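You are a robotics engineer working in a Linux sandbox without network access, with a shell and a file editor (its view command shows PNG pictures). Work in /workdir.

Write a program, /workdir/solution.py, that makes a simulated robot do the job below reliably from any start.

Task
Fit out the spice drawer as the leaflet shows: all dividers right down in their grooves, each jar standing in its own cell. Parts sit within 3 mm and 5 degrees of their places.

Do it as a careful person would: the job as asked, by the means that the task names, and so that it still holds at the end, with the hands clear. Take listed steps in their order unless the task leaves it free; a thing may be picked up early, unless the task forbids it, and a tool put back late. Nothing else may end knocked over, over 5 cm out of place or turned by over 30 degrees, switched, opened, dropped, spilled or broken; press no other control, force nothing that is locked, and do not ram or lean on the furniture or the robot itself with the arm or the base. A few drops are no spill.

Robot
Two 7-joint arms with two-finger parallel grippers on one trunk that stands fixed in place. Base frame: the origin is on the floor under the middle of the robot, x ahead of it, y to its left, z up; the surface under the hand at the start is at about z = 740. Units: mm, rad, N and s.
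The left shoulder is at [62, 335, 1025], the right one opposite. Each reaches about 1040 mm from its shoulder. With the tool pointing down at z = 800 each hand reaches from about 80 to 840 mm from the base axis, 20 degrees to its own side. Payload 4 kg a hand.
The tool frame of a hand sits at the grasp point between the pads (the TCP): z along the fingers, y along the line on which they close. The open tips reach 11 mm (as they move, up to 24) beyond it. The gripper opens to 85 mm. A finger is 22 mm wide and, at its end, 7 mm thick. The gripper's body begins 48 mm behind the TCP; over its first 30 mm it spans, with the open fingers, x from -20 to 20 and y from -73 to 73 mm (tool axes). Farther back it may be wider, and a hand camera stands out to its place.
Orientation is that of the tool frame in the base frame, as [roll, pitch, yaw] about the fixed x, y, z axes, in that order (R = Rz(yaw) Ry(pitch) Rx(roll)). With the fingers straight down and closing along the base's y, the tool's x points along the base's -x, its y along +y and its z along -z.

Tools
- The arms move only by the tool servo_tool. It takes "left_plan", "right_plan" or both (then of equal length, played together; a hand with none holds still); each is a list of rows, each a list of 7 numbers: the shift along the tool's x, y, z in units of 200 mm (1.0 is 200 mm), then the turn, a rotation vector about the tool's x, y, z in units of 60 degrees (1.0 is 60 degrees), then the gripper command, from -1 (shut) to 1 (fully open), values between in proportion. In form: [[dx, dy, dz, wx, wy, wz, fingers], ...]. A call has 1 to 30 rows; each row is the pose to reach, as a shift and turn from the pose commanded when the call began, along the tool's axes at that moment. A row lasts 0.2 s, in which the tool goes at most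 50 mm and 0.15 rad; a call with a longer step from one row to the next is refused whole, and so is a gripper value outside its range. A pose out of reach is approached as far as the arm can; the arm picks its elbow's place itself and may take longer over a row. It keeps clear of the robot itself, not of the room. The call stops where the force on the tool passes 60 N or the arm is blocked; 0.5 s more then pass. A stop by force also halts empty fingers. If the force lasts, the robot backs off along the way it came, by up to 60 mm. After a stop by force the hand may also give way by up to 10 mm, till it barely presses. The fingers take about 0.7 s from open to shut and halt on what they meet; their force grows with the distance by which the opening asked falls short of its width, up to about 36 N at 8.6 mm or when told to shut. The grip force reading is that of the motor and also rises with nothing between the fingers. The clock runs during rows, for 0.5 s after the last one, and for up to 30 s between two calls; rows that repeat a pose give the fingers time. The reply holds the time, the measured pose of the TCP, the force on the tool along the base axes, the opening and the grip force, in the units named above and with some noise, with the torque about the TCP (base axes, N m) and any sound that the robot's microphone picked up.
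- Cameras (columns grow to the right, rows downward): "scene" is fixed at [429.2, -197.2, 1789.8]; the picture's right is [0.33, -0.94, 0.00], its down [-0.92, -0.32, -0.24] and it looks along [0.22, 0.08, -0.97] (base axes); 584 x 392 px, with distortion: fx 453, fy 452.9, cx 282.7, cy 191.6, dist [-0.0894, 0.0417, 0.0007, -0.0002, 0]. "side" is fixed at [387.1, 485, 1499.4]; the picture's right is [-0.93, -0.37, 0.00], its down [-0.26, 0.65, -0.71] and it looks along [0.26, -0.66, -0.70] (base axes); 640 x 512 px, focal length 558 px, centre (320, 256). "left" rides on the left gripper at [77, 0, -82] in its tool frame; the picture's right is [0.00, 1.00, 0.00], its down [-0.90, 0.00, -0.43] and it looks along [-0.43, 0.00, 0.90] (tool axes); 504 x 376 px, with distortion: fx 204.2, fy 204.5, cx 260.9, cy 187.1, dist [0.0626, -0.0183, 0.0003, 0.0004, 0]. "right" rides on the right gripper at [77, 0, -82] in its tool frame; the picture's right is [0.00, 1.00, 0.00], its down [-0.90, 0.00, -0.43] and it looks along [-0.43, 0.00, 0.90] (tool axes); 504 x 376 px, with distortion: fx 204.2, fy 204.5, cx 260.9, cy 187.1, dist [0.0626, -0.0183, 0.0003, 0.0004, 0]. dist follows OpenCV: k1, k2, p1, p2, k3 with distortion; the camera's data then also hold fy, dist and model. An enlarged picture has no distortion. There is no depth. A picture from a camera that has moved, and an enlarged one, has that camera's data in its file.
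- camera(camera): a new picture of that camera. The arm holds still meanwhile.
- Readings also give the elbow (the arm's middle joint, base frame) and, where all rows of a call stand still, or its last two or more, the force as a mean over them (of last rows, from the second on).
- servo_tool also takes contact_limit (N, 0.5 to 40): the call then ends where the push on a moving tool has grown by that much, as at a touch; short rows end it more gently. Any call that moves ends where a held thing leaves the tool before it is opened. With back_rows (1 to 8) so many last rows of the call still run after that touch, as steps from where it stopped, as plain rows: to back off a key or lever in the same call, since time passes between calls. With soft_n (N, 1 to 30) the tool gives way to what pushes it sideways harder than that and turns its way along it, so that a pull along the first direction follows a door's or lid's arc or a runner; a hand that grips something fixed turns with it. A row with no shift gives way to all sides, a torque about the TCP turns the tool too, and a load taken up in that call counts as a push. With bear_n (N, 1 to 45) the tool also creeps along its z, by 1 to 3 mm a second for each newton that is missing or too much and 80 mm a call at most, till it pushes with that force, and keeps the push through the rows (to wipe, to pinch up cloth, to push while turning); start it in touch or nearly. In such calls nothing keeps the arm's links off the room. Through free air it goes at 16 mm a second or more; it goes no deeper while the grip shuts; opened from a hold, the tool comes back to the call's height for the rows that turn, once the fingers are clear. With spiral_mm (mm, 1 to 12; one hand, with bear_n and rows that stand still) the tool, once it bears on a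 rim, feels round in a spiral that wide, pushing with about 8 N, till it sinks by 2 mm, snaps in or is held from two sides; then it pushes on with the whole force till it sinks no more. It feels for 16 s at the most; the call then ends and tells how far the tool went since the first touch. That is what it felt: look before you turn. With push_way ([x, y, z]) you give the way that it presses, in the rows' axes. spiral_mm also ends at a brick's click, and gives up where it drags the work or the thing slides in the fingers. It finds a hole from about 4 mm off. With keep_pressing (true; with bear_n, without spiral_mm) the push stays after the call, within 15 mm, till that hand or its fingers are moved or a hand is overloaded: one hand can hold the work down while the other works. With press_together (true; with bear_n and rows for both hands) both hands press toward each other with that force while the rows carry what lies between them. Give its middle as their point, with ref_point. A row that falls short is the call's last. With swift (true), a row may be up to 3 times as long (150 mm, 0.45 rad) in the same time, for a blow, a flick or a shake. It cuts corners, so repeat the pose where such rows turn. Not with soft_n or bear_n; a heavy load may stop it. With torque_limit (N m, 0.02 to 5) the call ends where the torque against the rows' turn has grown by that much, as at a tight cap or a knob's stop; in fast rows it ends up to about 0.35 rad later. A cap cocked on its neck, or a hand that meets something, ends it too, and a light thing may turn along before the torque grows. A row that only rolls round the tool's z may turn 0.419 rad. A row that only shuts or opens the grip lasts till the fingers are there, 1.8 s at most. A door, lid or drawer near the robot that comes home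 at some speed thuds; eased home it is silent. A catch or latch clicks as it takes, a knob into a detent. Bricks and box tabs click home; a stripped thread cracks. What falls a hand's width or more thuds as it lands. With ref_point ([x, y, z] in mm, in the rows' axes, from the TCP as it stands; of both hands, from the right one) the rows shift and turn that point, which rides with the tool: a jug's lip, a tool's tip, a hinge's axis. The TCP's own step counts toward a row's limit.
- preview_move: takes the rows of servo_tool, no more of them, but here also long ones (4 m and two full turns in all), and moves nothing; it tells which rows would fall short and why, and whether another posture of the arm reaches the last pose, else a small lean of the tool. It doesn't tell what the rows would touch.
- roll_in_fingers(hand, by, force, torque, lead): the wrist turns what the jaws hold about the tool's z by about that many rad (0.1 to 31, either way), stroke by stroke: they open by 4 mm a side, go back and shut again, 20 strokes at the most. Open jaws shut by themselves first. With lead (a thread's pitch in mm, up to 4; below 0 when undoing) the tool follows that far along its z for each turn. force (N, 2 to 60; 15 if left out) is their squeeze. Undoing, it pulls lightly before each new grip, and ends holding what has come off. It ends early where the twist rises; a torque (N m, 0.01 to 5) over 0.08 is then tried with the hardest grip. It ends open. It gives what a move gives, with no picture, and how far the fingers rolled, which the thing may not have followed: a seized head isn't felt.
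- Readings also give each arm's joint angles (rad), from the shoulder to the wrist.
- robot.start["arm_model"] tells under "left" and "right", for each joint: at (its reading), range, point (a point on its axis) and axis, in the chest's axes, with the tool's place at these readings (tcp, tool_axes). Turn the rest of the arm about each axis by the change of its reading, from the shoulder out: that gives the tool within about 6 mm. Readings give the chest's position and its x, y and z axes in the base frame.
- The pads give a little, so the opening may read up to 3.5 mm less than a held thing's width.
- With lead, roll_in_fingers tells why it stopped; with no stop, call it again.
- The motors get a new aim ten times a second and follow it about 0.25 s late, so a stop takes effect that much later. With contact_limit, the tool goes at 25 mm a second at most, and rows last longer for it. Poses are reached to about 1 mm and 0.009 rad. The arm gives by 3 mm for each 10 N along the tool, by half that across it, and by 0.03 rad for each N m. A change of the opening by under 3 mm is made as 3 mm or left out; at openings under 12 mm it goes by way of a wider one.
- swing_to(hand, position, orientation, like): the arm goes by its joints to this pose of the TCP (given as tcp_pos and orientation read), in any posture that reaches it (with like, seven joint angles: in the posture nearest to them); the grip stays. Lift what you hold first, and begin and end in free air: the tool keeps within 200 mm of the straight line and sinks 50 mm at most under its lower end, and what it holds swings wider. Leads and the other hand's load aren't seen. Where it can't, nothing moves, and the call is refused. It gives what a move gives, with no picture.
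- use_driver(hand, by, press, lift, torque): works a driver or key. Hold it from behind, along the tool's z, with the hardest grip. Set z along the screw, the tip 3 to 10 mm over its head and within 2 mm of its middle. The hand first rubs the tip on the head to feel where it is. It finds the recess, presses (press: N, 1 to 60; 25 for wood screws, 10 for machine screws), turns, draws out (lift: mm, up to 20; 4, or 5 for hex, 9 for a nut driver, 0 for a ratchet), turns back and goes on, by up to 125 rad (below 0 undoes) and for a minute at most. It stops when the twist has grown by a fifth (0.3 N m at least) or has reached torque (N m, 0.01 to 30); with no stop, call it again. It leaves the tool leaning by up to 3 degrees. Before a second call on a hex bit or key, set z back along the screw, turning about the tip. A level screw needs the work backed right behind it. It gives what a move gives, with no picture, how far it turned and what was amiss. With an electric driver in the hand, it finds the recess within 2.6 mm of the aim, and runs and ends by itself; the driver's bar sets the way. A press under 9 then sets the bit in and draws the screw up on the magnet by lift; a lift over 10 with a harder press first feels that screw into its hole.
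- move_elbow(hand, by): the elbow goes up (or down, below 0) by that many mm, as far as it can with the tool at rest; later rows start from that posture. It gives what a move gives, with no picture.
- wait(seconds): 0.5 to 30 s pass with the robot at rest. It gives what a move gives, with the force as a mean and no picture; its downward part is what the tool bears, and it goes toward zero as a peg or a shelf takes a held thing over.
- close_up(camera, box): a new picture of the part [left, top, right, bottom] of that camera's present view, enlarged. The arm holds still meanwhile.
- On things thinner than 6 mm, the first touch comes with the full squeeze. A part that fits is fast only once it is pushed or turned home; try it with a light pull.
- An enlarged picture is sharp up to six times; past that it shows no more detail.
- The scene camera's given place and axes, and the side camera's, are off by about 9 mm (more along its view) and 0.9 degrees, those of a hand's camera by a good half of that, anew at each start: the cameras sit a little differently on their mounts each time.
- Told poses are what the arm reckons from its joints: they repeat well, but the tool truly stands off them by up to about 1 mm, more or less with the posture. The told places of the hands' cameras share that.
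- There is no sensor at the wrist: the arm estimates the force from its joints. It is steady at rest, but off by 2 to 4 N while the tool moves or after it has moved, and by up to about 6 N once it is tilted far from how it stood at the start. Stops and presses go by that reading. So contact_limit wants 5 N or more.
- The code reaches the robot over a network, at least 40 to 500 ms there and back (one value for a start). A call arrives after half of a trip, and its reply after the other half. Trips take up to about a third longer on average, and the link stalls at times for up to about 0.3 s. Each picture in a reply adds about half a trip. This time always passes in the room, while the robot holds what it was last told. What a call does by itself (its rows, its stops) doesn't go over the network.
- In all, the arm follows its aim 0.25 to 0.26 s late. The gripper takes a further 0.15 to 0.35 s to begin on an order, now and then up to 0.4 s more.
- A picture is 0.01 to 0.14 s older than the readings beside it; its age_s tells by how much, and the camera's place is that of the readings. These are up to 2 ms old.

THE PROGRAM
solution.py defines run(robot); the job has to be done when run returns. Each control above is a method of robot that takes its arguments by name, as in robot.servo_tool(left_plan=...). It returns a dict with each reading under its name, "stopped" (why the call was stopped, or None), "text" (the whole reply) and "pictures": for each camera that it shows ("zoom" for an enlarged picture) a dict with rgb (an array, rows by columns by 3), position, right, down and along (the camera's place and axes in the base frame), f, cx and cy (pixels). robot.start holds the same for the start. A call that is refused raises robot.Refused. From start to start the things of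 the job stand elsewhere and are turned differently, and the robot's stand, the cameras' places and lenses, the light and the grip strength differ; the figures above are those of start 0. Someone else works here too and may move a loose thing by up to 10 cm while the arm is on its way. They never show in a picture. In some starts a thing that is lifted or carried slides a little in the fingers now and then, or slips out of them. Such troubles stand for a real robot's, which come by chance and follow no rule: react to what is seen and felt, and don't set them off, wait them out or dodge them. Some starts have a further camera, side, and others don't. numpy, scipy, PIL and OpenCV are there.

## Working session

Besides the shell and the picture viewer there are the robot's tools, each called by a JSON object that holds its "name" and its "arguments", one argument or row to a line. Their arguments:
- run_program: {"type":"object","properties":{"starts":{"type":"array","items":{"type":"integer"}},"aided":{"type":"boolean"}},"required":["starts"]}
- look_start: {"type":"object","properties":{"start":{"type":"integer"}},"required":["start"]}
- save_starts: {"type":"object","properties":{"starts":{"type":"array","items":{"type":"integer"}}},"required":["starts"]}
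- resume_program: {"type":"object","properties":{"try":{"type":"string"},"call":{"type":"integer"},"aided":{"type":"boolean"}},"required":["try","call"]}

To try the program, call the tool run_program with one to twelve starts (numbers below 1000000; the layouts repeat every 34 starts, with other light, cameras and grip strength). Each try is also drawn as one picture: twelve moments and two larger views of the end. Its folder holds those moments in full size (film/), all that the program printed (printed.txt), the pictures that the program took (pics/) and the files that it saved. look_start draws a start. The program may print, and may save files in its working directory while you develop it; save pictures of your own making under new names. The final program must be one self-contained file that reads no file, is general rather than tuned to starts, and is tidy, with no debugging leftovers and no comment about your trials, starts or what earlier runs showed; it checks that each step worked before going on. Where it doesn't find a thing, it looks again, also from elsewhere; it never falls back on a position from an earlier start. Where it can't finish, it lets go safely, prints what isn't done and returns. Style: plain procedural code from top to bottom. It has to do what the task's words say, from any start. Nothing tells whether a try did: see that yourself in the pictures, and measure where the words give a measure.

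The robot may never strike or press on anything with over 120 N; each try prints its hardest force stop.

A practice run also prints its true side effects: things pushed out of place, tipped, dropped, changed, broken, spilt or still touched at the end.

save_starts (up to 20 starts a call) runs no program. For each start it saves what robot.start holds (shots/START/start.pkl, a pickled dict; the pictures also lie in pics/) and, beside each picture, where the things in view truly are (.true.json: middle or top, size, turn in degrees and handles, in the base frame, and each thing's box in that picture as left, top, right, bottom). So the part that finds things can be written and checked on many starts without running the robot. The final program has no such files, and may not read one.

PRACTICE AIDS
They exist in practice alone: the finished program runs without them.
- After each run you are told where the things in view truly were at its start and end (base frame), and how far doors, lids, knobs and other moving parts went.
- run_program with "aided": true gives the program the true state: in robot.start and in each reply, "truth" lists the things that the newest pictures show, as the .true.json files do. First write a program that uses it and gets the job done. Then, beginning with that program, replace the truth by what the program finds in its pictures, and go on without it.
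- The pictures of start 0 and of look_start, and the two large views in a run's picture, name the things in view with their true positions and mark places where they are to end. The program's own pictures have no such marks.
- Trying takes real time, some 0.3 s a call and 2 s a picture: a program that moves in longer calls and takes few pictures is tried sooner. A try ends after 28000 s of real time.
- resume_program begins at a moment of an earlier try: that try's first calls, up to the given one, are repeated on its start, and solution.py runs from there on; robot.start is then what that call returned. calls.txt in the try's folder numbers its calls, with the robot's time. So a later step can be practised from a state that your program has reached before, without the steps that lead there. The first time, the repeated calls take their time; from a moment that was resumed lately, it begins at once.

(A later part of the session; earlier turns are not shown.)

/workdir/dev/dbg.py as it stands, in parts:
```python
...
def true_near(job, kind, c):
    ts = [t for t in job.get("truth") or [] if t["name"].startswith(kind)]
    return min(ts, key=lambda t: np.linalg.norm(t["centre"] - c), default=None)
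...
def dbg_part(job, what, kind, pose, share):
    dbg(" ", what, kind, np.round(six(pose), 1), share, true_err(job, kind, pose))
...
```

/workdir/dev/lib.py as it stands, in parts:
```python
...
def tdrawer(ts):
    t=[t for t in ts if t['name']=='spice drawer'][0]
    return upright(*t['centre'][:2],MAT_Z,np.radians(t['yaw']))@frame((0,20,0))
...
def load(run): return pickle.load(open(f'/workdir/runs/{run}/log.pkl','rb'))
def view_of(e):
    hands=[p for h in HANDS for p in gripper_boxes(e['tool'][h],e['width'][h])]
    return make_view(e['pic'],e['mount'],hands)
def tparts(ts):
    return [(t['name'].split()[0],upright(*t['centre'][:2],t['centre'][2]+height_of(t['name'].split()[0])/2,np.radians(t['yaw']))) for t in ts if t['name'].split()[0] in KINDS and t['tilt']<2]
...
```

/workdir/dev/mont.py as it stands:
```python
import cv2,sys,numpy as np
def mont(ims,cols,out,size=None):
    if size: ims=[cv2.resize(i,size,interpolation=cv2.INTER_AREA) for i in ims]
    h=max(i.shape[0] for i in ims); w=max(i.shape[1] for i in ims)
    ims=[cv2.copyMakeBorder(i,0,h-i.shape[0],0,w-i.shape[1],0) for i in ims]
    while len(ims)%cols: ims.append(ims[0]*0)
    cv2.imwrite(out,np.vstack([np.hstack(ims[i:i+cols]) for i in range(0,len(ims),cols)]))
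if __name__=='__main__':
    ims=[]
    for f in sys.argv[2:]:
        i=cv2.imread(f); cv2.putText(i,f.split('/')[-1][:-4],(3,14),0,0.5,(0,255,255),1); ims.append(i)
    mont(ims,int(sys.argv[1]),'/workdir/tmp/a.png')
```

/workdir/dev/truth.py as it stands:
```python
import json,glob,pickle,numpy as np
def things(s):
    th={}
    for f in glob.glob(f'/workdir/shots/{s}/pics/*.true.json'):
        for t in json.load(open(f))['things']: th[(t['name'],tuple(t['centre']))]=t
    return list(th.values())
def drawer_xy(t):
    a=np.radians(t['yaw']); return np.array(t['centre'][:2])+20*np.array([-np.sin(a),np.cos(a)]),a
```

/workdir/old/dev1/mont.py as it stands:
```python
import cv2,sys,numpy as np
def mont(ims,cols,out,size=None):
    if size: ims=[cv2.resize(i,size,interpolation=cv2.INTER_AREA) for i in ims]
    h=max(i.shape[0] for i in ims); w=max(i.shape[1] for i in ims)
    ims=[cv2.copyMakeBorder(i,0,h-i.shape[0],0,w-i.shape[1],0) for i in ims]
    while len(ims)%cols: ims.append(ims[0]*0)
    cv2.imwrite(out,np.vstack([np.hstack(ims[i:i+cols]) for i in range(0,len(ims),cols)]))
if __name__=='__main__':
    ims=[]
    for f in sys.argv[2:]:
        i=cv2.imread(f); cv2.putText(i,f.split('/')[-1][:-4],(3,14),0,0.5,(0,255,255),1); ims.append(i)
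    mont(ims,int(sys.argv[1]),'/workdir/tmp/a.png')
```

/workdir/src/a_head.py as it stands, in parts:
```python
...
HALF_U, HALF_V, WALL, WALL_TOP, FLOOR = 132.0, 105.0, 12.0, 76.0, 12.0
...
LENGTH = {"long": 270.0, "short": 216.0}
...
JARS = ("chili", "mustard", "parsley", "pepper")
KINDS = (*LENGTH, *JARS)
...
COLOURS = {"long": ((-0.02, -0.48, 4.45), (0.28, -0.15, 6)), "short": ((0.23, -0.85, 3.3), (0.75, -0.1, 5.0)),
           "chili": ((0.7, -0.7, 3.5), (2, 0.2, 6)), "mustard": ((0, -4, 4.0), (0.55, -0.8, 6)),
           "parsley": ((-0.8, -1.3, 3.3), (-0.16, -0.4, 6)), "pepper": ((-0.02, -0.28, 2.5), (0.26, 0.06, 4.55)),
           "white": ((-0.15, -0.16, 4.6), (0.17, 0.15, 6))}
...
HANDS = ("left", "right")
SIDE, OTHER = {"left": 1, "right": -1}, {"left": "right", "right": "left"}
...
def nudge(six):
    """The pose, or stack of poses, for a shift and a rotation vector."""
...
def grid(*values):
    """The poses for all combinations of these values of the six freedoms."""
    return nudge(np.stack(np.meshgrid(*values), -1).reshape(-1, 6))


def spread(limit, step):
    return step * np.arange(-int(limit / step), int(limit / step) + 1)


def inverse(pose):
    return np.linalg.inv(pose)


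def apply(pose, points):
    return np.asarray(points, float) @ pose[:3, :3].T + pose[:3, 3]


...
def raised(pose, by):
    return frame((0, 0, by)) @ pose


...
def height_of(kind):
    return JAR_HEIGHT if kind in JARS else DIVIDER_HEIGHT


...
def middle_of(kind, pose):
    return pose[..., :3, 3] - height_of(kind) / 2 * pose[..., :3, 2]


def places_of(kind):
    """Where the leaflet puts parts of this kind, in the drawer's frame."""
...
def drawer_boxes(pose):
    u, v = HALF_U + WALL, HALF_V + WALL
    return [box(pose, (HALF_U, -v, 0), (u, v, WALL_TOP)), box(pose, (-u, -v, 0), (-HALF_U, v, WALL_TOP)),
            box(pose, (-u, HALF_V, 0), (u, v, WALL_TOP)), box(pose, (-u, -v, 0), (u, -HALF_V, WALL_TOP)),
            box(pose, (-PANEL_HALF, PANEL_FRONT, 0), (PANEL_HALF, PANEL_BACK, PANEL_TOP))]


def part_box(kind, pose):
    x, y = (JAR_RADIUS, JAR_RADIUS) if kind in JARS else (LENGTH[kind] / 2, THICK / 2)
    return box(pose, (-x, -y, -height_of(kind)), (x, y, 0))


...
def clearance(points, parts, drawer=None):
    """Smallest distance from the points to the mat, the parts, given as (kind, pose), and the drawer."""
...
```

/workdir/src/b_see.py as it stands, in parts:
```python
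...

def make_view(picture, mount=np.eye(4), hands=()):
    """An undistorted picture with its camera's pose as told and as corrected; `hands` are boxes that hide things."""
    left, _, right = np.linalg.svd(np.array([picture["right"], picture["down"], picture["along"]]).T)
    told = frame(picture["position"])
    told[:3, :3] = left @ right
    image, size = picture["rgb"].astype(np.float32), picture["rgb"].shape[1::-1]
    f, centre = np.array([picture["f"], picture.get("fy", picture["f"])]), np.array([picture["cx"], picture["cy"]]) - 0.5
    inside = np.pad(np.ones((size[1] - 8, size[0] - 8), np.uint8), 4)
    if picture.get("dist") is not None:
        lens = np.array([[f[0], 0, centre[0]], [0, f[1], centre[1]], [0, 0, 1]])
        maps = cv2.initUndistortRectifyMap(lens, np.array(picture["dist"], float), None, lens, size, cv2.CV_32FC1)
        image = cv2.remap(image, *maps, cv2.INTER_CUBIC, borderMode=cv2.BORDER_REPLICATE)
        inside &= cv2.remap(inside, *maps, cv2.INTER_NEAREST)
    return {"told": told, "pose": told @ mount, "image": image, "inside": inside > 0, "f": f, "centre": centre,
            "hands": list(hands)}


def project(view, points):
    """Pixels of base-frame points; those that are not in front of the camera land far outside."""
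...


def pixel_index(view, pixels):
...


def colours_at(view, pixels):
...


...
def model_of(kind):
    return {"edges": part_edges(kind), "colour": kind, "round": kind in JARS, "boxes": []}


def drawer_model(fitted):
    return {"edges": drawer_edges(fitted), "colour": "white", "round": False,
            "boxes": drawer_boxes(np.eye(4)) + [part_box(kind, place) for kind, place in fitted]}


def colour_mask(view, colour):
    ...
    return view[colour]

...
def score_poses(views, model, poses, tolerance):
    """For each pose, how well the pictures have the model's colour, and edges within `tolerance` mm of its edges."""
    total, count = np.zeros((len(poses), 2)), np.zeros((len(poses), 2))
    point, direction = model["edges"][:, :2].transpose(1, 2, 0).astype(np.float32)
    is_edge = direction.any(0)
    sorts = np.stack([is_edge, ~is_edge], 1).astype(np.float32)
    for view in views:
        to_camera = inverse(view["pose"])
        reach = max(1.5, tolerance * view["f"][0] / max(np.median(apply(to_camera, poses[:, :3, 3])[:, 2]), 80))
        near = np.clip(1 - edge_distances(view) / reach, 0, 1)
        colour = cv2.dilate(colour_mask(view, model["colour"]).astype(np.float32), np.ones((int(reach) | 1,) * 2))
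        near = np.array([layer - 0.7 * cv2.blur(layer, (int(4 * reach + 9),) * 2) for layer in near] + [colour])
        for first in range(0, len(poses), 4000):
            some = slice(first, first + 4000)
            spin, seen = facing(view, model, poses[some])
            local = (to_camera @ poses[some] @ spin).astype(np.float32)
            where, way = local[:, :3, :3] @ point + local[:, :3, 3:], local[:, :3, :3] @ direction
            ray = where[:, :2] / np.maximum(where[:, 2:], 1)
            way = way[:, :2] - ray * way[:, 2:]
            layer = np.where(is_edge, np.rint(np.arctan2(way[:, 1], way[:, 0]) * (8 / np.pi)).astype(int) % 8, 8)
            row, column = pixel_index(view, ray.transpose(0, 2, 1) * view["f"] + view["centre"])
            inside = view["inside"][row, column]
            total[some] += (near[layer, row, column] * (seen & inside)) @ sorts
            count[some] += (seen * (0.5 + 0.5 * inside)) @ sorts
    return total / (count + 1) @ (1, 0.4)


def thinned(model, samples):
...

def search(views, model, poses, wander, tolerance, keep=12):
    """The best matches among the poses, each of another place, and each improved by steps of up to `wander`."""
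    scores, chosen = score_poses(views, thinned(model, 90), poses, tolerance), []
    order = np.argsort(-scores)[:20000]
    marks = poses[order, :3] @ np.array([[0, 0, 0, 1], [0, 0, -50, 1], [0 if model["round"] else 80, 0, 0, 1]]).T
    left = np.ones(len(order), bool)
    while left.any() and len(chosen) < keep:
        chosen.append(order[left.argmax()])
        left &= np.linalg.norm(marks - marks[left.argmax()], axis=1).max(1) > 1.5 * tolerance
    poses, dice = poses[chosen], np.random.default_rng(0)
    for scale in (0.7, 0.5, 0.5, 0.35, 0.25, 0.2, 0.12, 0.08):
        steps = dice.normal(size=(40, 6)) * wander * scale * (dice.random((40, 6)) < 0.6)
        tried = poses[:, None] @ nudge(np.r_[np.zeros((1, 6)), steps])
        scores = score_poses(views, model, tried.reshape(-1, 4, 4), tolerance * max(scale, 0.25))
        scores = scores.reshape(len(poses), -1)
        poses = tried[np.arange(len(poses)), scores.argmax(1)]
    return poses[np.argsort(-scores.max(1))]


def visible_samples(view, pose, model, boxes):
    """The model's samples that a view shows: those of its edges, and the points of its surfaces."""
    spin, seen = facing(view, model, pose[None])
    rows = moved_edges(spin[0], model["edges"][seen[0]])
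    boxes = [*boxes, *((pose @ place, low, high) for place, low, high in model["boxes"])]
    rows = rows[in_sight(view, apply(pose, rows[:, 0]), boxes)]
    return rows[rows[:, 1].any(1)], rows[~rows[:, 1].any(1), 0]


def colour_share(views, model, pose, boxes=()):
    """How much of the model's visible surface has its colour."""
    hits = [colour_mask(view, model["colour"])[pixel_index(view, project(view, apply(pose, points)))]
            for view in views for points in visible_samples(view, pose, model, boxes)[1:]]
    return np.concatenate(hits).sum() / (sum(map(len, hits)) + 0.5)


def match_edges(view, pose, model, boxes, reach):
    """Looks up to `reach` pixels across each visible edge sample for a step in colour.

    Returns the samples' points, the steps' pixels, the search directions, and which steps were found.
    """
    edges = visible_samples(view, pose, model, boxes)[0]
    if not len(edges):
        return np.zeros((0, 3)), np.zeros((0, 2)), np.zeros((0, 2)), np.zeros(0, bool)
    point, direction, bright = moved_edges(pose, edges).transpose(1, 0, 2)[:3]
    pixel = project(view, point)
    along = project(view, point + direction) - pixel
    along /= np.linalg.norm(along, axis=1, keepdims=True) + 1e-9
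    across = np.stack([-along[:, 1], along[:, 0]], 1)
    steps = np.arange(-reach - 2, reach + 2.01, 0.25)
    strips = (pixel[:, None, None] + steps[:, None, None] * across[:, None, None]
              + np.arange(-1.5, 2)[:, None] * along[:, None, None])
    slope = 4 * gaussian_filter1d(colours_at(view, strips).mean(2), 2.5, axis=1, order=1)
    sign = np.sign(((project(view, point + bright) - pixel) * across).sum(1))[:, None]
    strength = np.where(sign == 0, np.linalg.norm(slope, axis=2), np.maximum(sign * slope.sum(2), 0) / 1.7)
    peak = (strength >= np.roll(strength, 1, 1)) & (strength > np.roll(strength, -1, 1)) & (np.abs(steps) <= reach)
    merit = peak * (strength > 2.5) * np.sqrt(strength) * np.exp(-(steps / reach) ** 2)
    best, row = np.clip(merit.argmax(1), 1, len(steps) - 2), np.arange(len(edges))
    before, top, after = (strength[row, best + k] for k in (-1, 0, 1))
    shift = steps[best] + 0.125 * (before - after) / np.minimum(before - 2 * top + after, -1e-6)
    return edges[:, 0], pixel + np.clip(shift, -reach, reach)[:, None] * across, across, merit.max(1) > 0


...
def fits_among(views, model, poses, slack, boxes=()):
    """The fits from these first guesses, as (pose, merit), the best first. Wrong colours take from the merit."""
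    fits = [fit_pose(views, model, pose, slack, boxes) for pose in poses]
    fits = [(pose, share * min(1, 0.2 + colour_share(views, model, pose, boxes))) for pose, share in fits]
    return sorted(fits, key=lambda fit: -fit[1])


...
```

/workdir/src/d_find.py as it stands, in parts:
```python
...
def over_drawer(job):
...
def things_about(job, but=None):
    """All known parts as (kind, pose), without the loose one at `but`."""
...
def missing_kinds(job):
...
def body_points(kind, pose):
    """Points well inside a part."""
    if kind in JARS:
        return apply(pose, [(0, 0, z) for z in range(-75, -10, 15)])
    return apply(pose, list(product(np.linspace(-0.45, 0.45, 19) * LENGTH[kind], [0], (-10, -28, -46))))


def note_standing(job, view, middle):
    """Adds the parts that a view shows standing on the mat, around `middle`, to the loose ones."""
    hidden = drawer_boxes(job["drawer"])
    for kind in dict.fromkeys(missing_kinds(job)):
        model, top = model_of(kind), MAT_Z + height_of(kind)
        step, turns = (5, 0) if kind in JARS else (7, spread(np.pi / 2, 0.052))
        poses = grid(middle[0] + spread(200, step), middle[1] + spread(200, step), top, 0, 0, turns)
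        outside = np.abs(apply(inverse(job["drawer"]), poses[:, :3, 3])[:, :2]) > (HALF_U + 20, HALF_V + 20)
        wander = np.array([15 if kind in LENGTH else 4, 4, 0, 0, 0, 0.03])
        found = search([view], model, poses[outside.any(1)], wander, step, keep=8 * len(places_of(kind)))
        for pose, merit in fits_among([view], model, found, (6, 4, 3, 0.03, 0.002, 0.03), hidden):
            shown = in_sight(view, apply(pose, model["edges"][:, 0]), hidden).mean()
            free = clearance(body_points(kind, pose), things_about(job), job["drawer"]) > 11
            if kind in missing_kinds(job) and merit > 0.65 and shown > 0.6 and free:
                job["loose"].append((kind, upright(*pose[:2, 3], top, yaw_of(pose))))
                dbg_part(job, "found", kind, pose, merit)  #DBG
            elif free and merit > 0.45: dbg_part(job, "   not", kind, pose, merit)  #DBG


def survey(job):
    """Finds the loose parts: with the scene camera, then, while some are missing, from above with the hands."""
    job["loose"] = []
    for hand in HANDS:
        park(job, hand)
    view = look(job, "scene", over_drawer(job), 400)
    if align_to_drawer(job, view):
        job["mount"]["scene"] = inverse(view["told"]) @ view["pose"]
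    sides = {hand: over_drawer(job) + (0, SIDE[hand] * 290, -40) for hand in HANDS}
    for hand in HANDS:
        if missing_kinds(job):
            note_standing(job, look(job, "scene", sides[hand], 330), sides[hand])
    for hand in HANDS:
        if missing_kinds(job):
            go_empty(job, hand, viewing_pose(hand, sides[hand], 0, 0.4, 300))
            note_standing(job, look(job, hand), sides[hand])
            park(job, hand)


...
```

View /workdir/tmp/a.png

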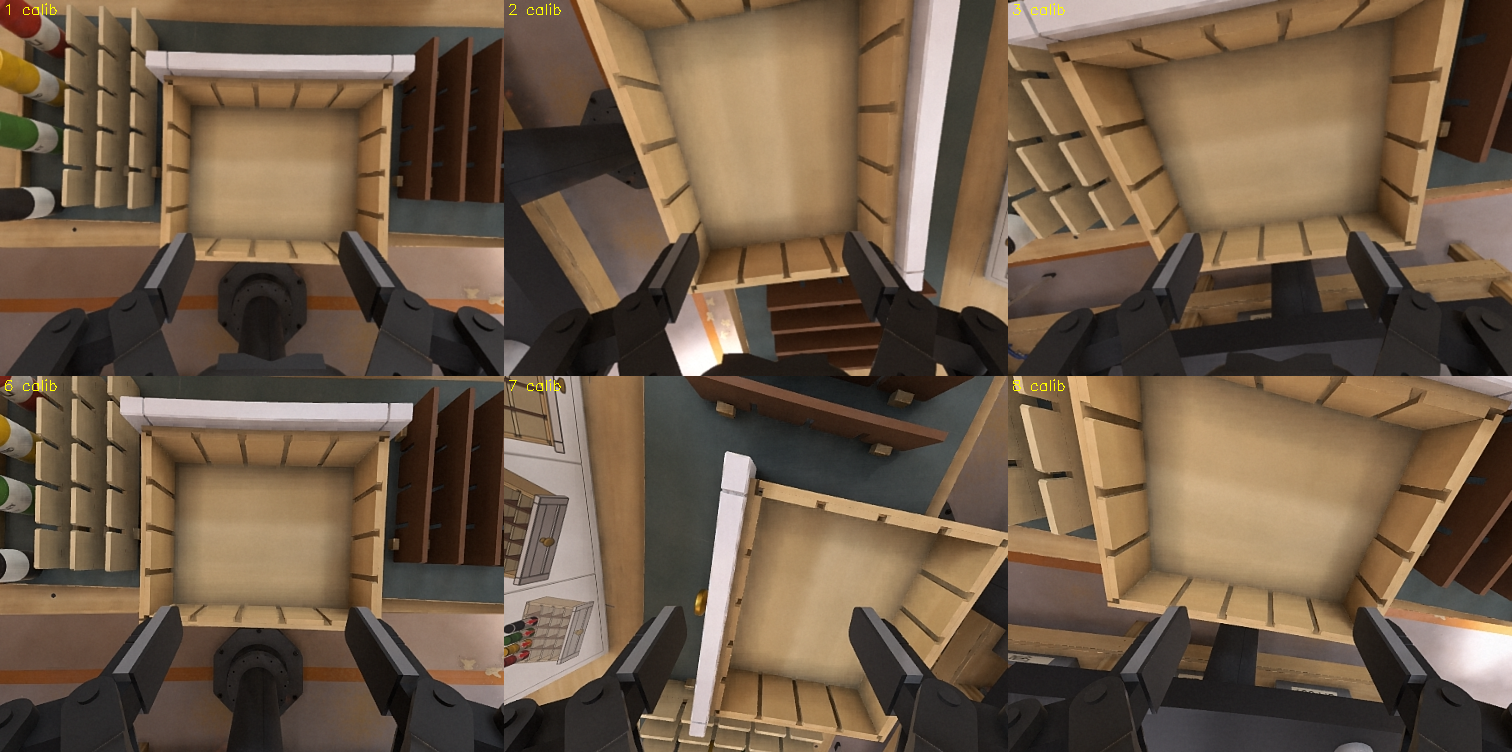

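```bash
cd /workdir && cat > dev/ed.py <<'E'
def sub(p,a,b):
    p='/workdir/'+p; s=open(p).read(); assert a in s,(p,a); open(p,'w').write(s.replace(a,b))
def between(p,a,b,new):
    p='/workdir/'+p; s=open(p).read(); i=s.index(a); j=s.index(b,i) if b else len(s); open(p,'w').write(s[:i]+new+s[j:])
E
python3 - <<'E'
import sys; sys.path.insert(0,'dev'); from ed import *
p='src/b_see.py'
between(p,'def search','def visible_samples','''def best_apart(model, poses, scores, count, apart):
    """Up to `count` of the best poses, none within `apart` mm of a better one."""
    order, chosen = np.argsort(-scores)[:10000], []
    marks = poses[order, :3] @ np.array([[0, 0, 0, 1], [0, 0, -50, 1], [0 if model["round"] else 80, 0, 0, 1]]).T
    while len(order) and len(chosen) < count:
        chosen.append(order[0])
        left = np.square(marks - marks[0]).sum(1).max(1) > apart ** 2
        order, marks = order[left], marks[left]
    return poses[chosen]


def search(views, model, poses, wander, tolerance, keep=6):
    """The best matches near the poses. Ever fewer are kept and improved by ever smaller steps, at first of `wander`."""
    rough, dice = thinned(model, 100), np.random.default_rng(0)
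    scores = score_poses(views, rough, poses, tolerance)
    for scale, count in ((0.7, 40), (0.5, 25), (0.4, 15), (0.3, 8), (0.2, 5), (0.2, 3), (0.12, 2), (0.08, 2)):
        poses = best_apart(model, poses, scores, keep * count, 1.2 * tolerance)
        steps = dice.normal(size=(max(25, 200 // count), 6)) * wander * scale
        steps *= dice.random(steps.shape) < 0.6
        tried = poses[:, None] @ nudge(np.r_[np.zeros((1, 6)), steps])
        scores = score_poses(views, rough if count > 8 else model, tried.reshape(-1, 4, 4), tolerance * scale)
        scores = scores.reshape(len(poses), -1)
        poses, scores = tried[np.arange(len(poses)), scores.argmax(1)], scores.max(1)
    return best_apart(model, poses, scores, keep, 3)


''')
sub(p,"layer - 0.7 * cv2.blur","layer - CH * cv2.blur")
sub(p,"@ (1, 0.4)","@ (1, CW)")
sub(p,"def make_view","CH, CW = 0.5, 0.6  #DBG\ndef make_view")
between(p,'def colour_share','def match_edges','''def credit(views, model, pose, boxes):
    """From 1, for a pose at which enough of the model shows and has its colour, down toward 0."""
    shown, hits = 0, []
    for view in views:
        edges, points = visible_samples(view, pose, model, boxes)
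        shown += len(edges) / len(model["edges"]) / len(views)
        hits += list(colour_mask(view, model["colour"])[pixel_index(view, project(view, apply(pose, points)))])
    return min(1, 0.2 + (sum(hits) + 1) / (len(hits) + 1)) * min(1, shown / model["least"])


''')
sub(p,'''share * min(1, 0.2 + colour_share(views, model, pose, boxes)))''','''share * credit(views, model, pose, boxes))''')
sub(p,'''"round": kind in JARS, "boxes": []}''','''"round": kind in JARS, "least": 0.1, "boxes": []}''')
sub(p,'''"round": False,''','''"round": False, "least": 0.3,''')
p='src/d_find.py'
between(p,'def note_standing','def survey','''def note_standing(job, views, middle):
    """Adds the parts that the views show standing on the mat, around `middle`, to the loose ones."""
    hidden = drawer_boxes(job["drawer"])
    for kind in dict.fromkeys(missing_kinds(job)):
        model, top = model_of(kind), job["drawer"][2, 3] + height_of(kind)
        step, turns = (7, 0) if kind in JARS else (9, spread(np.pi / 2, 0.07))
        poses = grid(middle[0] + spread(220, step), middle[1] + spread(220, step), top, 0, 0, turns)
        outside = np.abs(apply(inverse(job["drawer"]), poses[:, :3, 3])[:, :2]) > (HALF_U + 20, HALF_V + 20)
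        wander = np.array([15 if kind in LENGTH else 6, 6, 1, 0, 0, 0.04])
        found = search(views, model, poses[outside.any(1)], wander, step, keep=3 * len(places_of(kind)))
        for pose, merit in fits_among(views, model, found, (4, 4, 2, 0.03, 0.005, 0.03), hidden):
            free = clearance(body_points(kind, pose), things_about(job), job["drawer"]) > 11
            if kind in missing_kinds(job) and merit > 0.65 and free:
                job["loose"].append((kind, pose))
                dbg_part(job, "found", kind, pose, merit)  #DBG
            elif free and merit > 0.45: dbg_part(job, "   not", kind, pose, merit)  #DBG


''')
E
cat > dev/t_survey.py <<'E'
from lib import *
import lib
ims=[]; zoom=int(sys.argv[1])
for run in sys.argv[2:]:
    run=run.split('/')[-1]; L=load(run); print('==',run)
    idx=[i for i,e in enumerate(L) if e['tag']=='survey']
    if len(idx)<12: continue
    e=L[idx[0]]
    job=dict(drawer=raised(e['drawer'],-1),fitted=e['fitted'],loose=[],truth=L[0]['truth'])
    out=[]
    lib.dbg_part=lambda job,what,kind,pose,merit: out.append(f"{'' if what=='found' else 'NOT '}{kind[:2]} {merit:.2f} {np.abs((true_near(job,kind,middle_of(kind,pose))['centre']-middle_of(kind,pose))[:2]).max():.1f}")
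    t=time.time()
    for k,hand in enumerate(HANDS):
        vs=[view_of(L[i]) for i in idx[6*k+zoom:6*k+6:2]]; n=len(job['loose'])
        note_standing(job,vs,over_drawer(job)+(0,SIDE[hand]*290,-40))
    print(' | '.join(out),'missing',missing_kinds(job),round(time.time()-t))
E
cd dev; export OMP_NUM_THREADS=1 OPENBLAS_NUM_THREADS=1; (python3 t_survey.py 0 ../runs/013* > ../tmp/s0.txt &  python3 t_survey.py 1 ../runs/013* > ../tmp/s1.txt; wait); cat ../tmp/s0.txt ../tmp/s1.txt | grep -v ==
```

```text
ch 0.94 0.4 | mu 0.90 0.5 | pa 0.85 1.2 | pe 0.87 0.2 missing ['long', 'long', 'long', 'short', 'short', 'short', 'short'] 15
ch 0.71 3.0 | mu 0.93 3.0 | pa 0.89 1.9 | pe 0.78 1.4 | sh 0.71 11.1 | sh 0.65 23.9 missing ['long', 'long', 'long', 'short', 'short'] 15
ch 0.87 1.2 | mu 0.92 0.5 | pa 0.90 0.7 | pe 0.87 0.3 missing ['long', 'long', 'long', 'short', 'short', 'short', 'short'] 16
ch 0.87 0.3 | mu 0.95 0.4 | pa 0.91 0.2 | pe 0.86 0.4 missing ['long', 'long', 'long', 'short', 'short', 'short', 'short'] 16
ch 0.85 0.5 | mu 0.92 0.1 | pa 0.85 0.5 | pe 0.82 0.4 missing ['long', 'long', 'long', 'short', 'short', 'short', 'short'] 15
ch 0.84 0.6 | mu 0.91 0.2 | pa 0.88 1.1 | pe 0.83 1.7 missing ['long', 'long', 'long', 'short', 'short', 'short', 'short'] 15
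ch 0.85 0.4 | mu 0.96 0.8 | pa 0.91 0.4 | pe 0.88 1.0 missing ['long', 'long', 'long', 'short', 'short', 'short', 'short'] 15
ch 0.75 1.7 | mu 0.90 0.6 | pa 0.89 0.7 | pe 0.85 0.7 | NOT lo 0.51 458.9 | NOT lo 0.51 458.9 | NOT lo 0.48 445.6 missing ['long', 'long', 'long', 'short', 'short', 'short', 'short'] 14
ch 0.90 1.3 | mu 0.88 0.7 | pa 0.87 0.7 | pe 0.86 1.1 | NOT lo 0.53 451.6 | NOT lo 0.53 445.3 | NOT lo 0.47 500.7 | sh 0.92 0.9 | sh 0.92 0.9 | sh 0.90 1.3 | sh 0.89 1.3 missing ['long', 'long', 'long'] 14
ch 0.80 2.4 | mu 0.88 1.3 | pa 0.88 0.6 | pe 0.81 1.0 missing ['long', 'long', 'long', 'short', 'short', 'short', 'short'] 14
ch 0.88 0.4 | mu 0.88 0.6 | pa 0.87 0.4 | pe 0.78 0.8 | sh 0.90 1.0 | NOT sh 0.60 55.4 | NOT sh 0.54 55.7 missing ['long', 'long', 'long', 'short', 'short', 'short'] 15
ch 0.90 0.3 | mu 0.84 0.6 | pa 0.86 1.4 | pe 0.85 0.6 | NOT lo 0.47 590.8 missing ['long', 'long', 'long', 'short', 'short', 'short', 'short'] 15
ch 0.67 2.4 | mu 0.89 2.8 | pa 0.83 1.8 | pe 0.79 1.7 | NOT lo 0.54 594.3 | NOT lo 0.54 595.8 | sh 0.91 1.2 | sh 0.90 0.8 | sh 0.88 1.1 | sh 0.86 1.0 missing ['long', 'long', 'long'] 15
ch 0.84 1.2 | mu 0.90 0.5 | pa 0.87 0.6 | pe 0.81 0.5 | NOT lo 0.60 594.7 | NOT lo 0.55 594.3 | NOT lo 0.55 594.6 | NOT lo 0.54 594.6 | sh 0.92 0.4 | sh 0.75 10.2 missing ['long', 'long', 'long', 'short', 'short'] 16
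ch 0.80 0.5 | mu 0.86 0.7 | pa 0.87 0.2 | pe 0.91 0.6 | NOT sh 0.64 53.1 missing ['long', 'long', 'long', 'short', 'short', 'short', 'short'] 15
ch 0.84 0.3 | mu 0.92 0.1 | pa 0.80 0.3 | pe 0.78 0.4 | sh 0.91 0.8 | sh 0.65 8.5 | NOT sh 0.65 54.2 | NOT sh 0.63 54.9 | NOT sh 0.54 50.3 | NOT sh 0.52 55.8 missing ['long', 'long', 'long', 'short', 'short'] 16
ch 0.81 0.6 | mu 0.89 0.1 | pa 0.85 0.9 | pe 0.86 1.5 missing ['long', 'long', 'long', 'short', 'short', 'short', 'short'] 15
ch 0.81 0.2 | mu 0.90 0.7 | pa 0.88 0.5 | pe 0.87 0.8 | sh 0.65 16.2 missing ['long', 'long', 'long', 'short', 'short', 'short'] 15
ch 0.66 1.7 | mu 0.89 0.8 | pa 0.85 0.7 | pe 0.82 0.9 | sh 0.93 1.5 | sh 0.93 1.7 | sh 0.93 1.6 | sh 0.90 1.5 missing ['long', 'long', 'long'] 15
ch 0.89 1.3 | mu 0.91 0.7 | pa 0.86 0.7 | pe 0.72 1.2 | NOT lo 0.49 597.2 | NOT lo 0.48 593.9 | NOT lo 0.48 595.6 | NOT lo 0.48 597.6 | NOT lo 0.48 595.0 | NOT lo 0.47 599.0 | sh 0.92 0.7 | sh 0.91 1.2 | sh 0.90 1.1 | sh 0.89 0.7 missing ['long', 'long', 'long'] 14
ch 0.67 2.2 | mu 0.86 1.2 | pa 0.86 0.4 | pe 0.84 0.6 | NOT sh 0.61 57.3 | NOT sh 0.60 24.1 | NOT sh 0.59 57.0 missing ['long', 'long', 'long', 'short', 'short', 'short', 'short'] 15
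ch 0.80 0.4 | mu 0.87 0.6 | pa 0.78 0.7 | pe 0.71 1.0 | sh 0.90 0.9 | sh 0.89 0.9 | NOT sh 0.64 53.5 | NOT sh 0.60 55.6 | NOT sh 0.58 50.6 missing ['long', 'long', 'long', 'short', 'short'] 15
```

```bash
cd /workdir && python3 - <<'E'
import sys; sys.path.insert(0,'dev'); from ed import *
sub('src/d_find.py','(-10, -28, -46)','(-10, -24, -38)')
E
cd dev; export OMP_NUM_THREADS=1 OPENBLAS_NUM_THREADS=1; (python3 t_survey.py 0 ../runs/013* > ../tmp/s0.txt &  python3 t_survey.py 1 ../runs/013* > ../tmp/s1.txt; wait); cat ../tmp/s0.txt ../tmp/s1.txt | grep -v == | sed 's/ | /|/g'
```

```text
lo 0.82 0.1|lo 0.81 0.1|lo 0.78 0.5|ch 0.94 0.4|mu 0.90 0.5|pa 0.85 1.2|pe 0.87 0.2|sh 0.90 1.4|sh 0.86 1.4|sh 0.85 1.1|sh 0.85 1.2 missing [] 12
lo 0.83 1.9|lo 0.81 1.6|lo 0.74 1.1|ch 0.71 3.0|mu 0.93 3.0|pa 0.89 1.9|pe 0.78 1.4|sh 0.94 1.1|sh 0.91 1.0|sh 0.91 1.0|sh 0.91 1.8 missing [] 11
lo 0.77 0.6|lo 0.76 0.6|NOT lo 0.58 0.6|NOT sh 0.61 399.6|NOT sh 0.58 399.5|NOT sh 0.52 404.5|NOT sh 0.47 399.5|ch 0.87 1.2|mu 0.92 0.5|pa 0.90 0.7|pe 0.87 0.3|NOT lo 0.55 551.2|NOT lo 0.53 610.0|NOT lo 0.53 521.7|NOT lo 0.52 609.2|NOT lo 0.52 596.0|NOT lo 0.49 596.8|NOT lo 0.48 582.6|NOT lo 0.48 608.7|sh 0.93 0.6|sh 0.92 0.2|sh 0.91 0.6|sh 0.89 0.1 missing ['long'] 15
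lo 0.81 0.5|lo 0.80 0.4|lo 0.75 0.5|ch 0.87 0.3|mu 0.95 0.4|pa 0.91 0.2|pe 0.86 0.4|sh 0.94 0.8|sh 0.93 0.7|sh 0.92 0.7|sh 0.85 0.4 missing [] 12
lo 0.80 0.4|lo 0.80 0.3|lo 0.79 0.4|ch 0.85 0.5|mu 0.92 0.1|pa 0.85 0.5|pe 0.82 0.4|sh 0.95 0.9|sh 0.93 0.9|sh 0.90 0.7|sh 0.88 0.1 missing [] 12
lo 0.89 1.0|lo 0.89 1.0|lo 0.83 1.1|ch 0.84 0.6|mu 0.91 0.2|pa 0.88 1.1|pe 0.83 1.7|sh 0.91 0.5|sh 0.90 0.2|sh 0.88 0.3|sh 0.88 0.1 missing [] 12
lo 0.77 0.2|lo 0.73 0.4|lo 0.65 0.7|NOT sh 0.46 368.3|ch 0.85 0.4|mu 0.96 0.8|pa 0.91 0.4|pe 0.88 1.0|sh 0.96 0.7|sh 0.94 0.9|sh 0.89 1.3|sh 0.84 1.0 missing [] 12
lo 0.76 0.6|lo 0.73 0.1|lo 0.70 0.4|ch 0.75 1.7|mu 0.90 0.6|pa 0.89 0.7|pe 0.85 0.7|sh 0.96 1.6|sh 0.94 1.8|sh 0.93 1.4|sh 0.91 1.3 missing [] 12
lo 0.84 0.5|lo 0.77 0.6|lo 0.70 55.8|ch 0.90 1.3|mu 0.88 0.7|pa 0.87 0.7|pe 0.86 1.1|sh 0.92 0.9|sh 0.92 0.9|sh 0.90 1.3|sh 0.89 1.3 missing [] 13
lo 0.85 1.6|lo 0.85 1.5|lo 0.83 1.6|ch 0.80 2.4|mu 0.88 1.3|pa 0.88 0.6|pe 0.81 1.0|sh 0.94 0.2|sh 0.94 0.4|sh 0.93 0.3|sh 0.87 0.5 missing [] 13
lo 0.80 0.4|lo 0.73 0.7|NOT lo 0.61 1.2|NOT sh 0.63 400.4|NOT sh 0.62 398.7|NOT sh 0.53 397.2|NOT sh 0.46 406.4|ch 0.88 0.4|mu 0.88 0.6|pa 0.87 0.4|pe 0.78 0.8|NOT lo 0.51 451.2|NOT lo 0.51 451.7|NOT lo 0.50 416.2|NOT lo 0.48 468.4|NOT lo 0.47 468.4|sh 0.93 0.9|sh 0.93 0.8|sh 0.90 1.0|sh 0.90 0.9 missing ['long'] 15
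lo 0.86 0.5|lo 0.78 0.4|lo 0.73 0.5|ch 0.90 0.3|mu 0.84 0.6|pa 0.86 1.4|pe 0.85 0.6|sh 0.90 1.6|sh 0.87 1.3|sh 0.84 1.3|sh 0.82 1.0 missing [] 12
lo 0.87 1.9|lo 0.86 1.4|lo 0.84 1.1|ch 0.67 2.4|mu 0.89 2.8|pa 0.83 1.8|pe 0.79 1.7|sh 0.91 1.2|sh 0.90 0.8|sh 0.88 1.1|sh 0.86 1.0|NOT sh 0.61 166.0|NOT sh 0.61 166.1|NOT sh 0.60 165.9|NOT sh 0.56 165.7 missing [] 12
lo 0.85 0.4|lo 0.79 0.5|NOT lo 0.64 0.6|NOT sh 0.60 399.4|NOT sh 0.58 399.6|NOT sh 0.50 404.8|NOT sh 0.47 399.6|NOT sh 0.46 399.9|ch 0.84 1.2|mu 0.90 0.5|pa 0.87 0.6|pe 0.81 0.5|NOT lo 0.60 594.7|NOT lo 0.57 502.2|NOT lo 0.56 594.7|NOT lo 0.56 460.0|NOT lo 0.55 594.3|NOT lo 0.55 594.6|NOT lo 0.54 594.6|NOT lo 0.54 460.9|NOT lo 0.46 608.9|sh 0.93 0.5|sh 0.92 0.4|sh 0.91 0.4|sh 0.91 0.2 missing ['long'] 16
lo 0.82 0.2|lo 0.82 0.3|lo 0.80 0.6|ch 0.80 0.5|mu 0.86 0.7|pa 0.87 0.2|pe 0.91 0.6|sh 0.94 0.6|sh 0.93 0.8|sh 0.92 0.8|sh 0.87 0.6 missing [] 13
lo 0.85 0.7|lo 0.84 0.5|lo 0.84 0.6|ch 0.84 0.3|mu 0.92 0.1|pa 0.80 0.3|pe 0.78 0.4|sh 0.91 0.8|sh 0.90 0.7|sh 0.89 0.5|sh 0.87 0.2 missing [] 13
lo 0.94 1.3|lo 0.92 1.0|lo 0.92 1.1|ch 0.81 0.6|mu 0.89 0.1|pa 0.85 0.9|pe 0.86 1.5|sh 0.94 0.2|sh 0.92 0.5|sh 0.92 0.2|sh 0.87 0.5 missing [] 12
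lo 0.78 0.3|lo 0.76 0.6|lo 0.72 0.8|ch 0.81 0.2|mu 0.90 0.7|pa 0.88 0.5|pe 0.87 0.8|sh 0.93 0.7|sh 0.92 0.4|sh 0.90 1.1|sh 0.86 1.0 missing [] 13
lo 0.81 0.8|lo 0.74 0.4|lo 0.70 0.0|ch 0.66 1.7|mu 0.89 0.8|pa 0.85 0.7|pe 0.82 0.9|sh 0.93 1.5|sh 0.93 1.7|sh 0.93 1.6|sh 0.90 1.5 missing [] 13
lo 0.90 0.8|lo 0.85 0.7|lo 0.74 0.7|ch 0.89 1.3|mu 0.91 0.7|pa 0.86 0.7|pe 0.72 1.2|sh 0.92 0.7|sh 0.91 1.2|sh 0.90 1.1|sh 0.89 0.7 missing [] 13
lo 0.91 1.5|lo 0.91 1.7|lo 0.90 1.8|ch 0.67 2.2|mu 0.86 1.2|pa 0.86 0.4|pe 0.84 0.6|sh 0.95 0.2|sh 0.93 0.3|sh 0.90 0.3|sh 0.90 0.1 missing [] 13
lo 0.81 0.4|NOT lo 0.64 0.2|NOT lo 0.62 0.6|NOT lo 0.49 56.0|NOT lo 0.48 56.8|NOT sh 0.61 399.0|NOT sh 0.61 400.6|NOT sh 0.54 397.5|NOT sh 0.51 443.6|NOT sh 0.48 442.1|ch 0.80 0.4|mu 0.87 0.6|pa 0.78 0.7|pe 0.71 1.0|NOT lo 0.50 451.8|NOT lo 0.47 451.7|sh 0.92 1.0|sh 0.90 0.9|sh 0.89 0.9|sh 0.89 0.9 missing ['long', 'long'] 15
```

```bash
cd /workdir/dev && cat > t_col3.py <<'E'
from lib import *
import collections
R=collections.defaultdict(list)
for run in sorted(glob.glob('/workdir/runs/013*'))+sorted(glob.glob('/workdir/runs/012*')):
    L=load(run.split('/')[-1])
    for e in L[::1 if '013' in run else 5]:
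        if e['tag'] in('calib','find','drop') or not e['truth'] or e['camera']=='scene': continue
        v=view_of(e); td=tdrawer(e['truth']); parts=tparts(e['truth'])
        for k,p in parts:
            if e['held']: continue
            boxes=drawer_boxes(td)+[part_box(n,q) for n,q in parts if q is not p]
            p=raised(p,-1.5); pts=visible_samples(v,p,model_of(k),boxes)[1]
            if len(pts):
                c=np.log(colours_at(v,project(v,apply(p,pts))[None])[0].clip(0)+2); R[k]+=list(np.c_[c[:,0]-c[:,1],c[:,2]-c[:,1],c[:,:2].max(1)])
for k in R:
    a=np.array(R[k]); q=np.percentile(a,[1,4,50,96,99],axis=0); lo,hi=COLOURS[k]
    print(f'{k:8s}',len(a),' | '.join(' '.join(f'{x:5.2f}' for x in q[:,j]) for j in range(3)), {n[:2]:round(((a>=COLOURS[n][0])&(a<=COLOURS[n][1])).all(1).mean(),2).item() for n in KINDS})
E
python3 t_col3.py
```

```text
long     12989  0.07  0.10  0.17  0.29  0.32 | -0.52 -0.49 -0.31 -0.21 -0.19 |  4.13  4.25  4.89  5.52  5.55 {'lo': 0.79, 'sh': 0.27, 'ch': 0.0, 'mu': 0.0, 'pa': 0.0, 'pe': 0.02}
chili    1333  0.19  0.43  1.03  1.23  1.26 | -0.73 -0.62 -0.32 -0.02  0.00 |  3.74  3.88  4.79  5.36  5.43 {'lo': 0.01, 'sh': 0.06, 'ch': 0.89, 'mu': 0.0, 'pa': 0.0, 'pe': 0.01}
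mustard  1384  0.13  0.19  0.29  0.39  0.42 | -2.09 -1.97 -1.25 -0.44 -0.28 |  3.98  4.21  5.06  5.53  5.55 {'lo': 0.02, 'sh': 0.03, 'ch': 0.0, 'mu': 0.91, 'pa': 0.0, 'pe': 0.0}
parsley  1166 -0.51 -0.45 -0.28 -0.07  0.05 | -0.94 -0.90 -0.66 -0.37 -0.21 |  3.48  3.65  4.70  5.00  5.04 {'lo': 0.0, 'sh': 0.0, 'ch': 0.0, 'mu': 0.0, 'pa': 0.92, 'pe': 0.02}
pepper   1131 -0.07 -0.04  0.12  0.21  0.26 | -0.35 -0.24 -0.11 -0.01  0.02 |  2.97  3.23  3.93  4.54  4.70 {'lo': 0.01, 'sh': 0.02, 'ch': 0.0, 'mu': 0.0, 'pa': 0.0, 'pe': 0.89}
short    15584  0.14  0.23  0.39  0.64  0.73 | -0.94 -0.76 -0.35 -0.18 -0.11 |  3.13  3.38  4.17  4.90  4.97 {'lo': 0.02, 'sh': 0.91, 'ch': 0.0, 'mu': 0.0, 'pa': 0.0, 'pe': 0.04}
```

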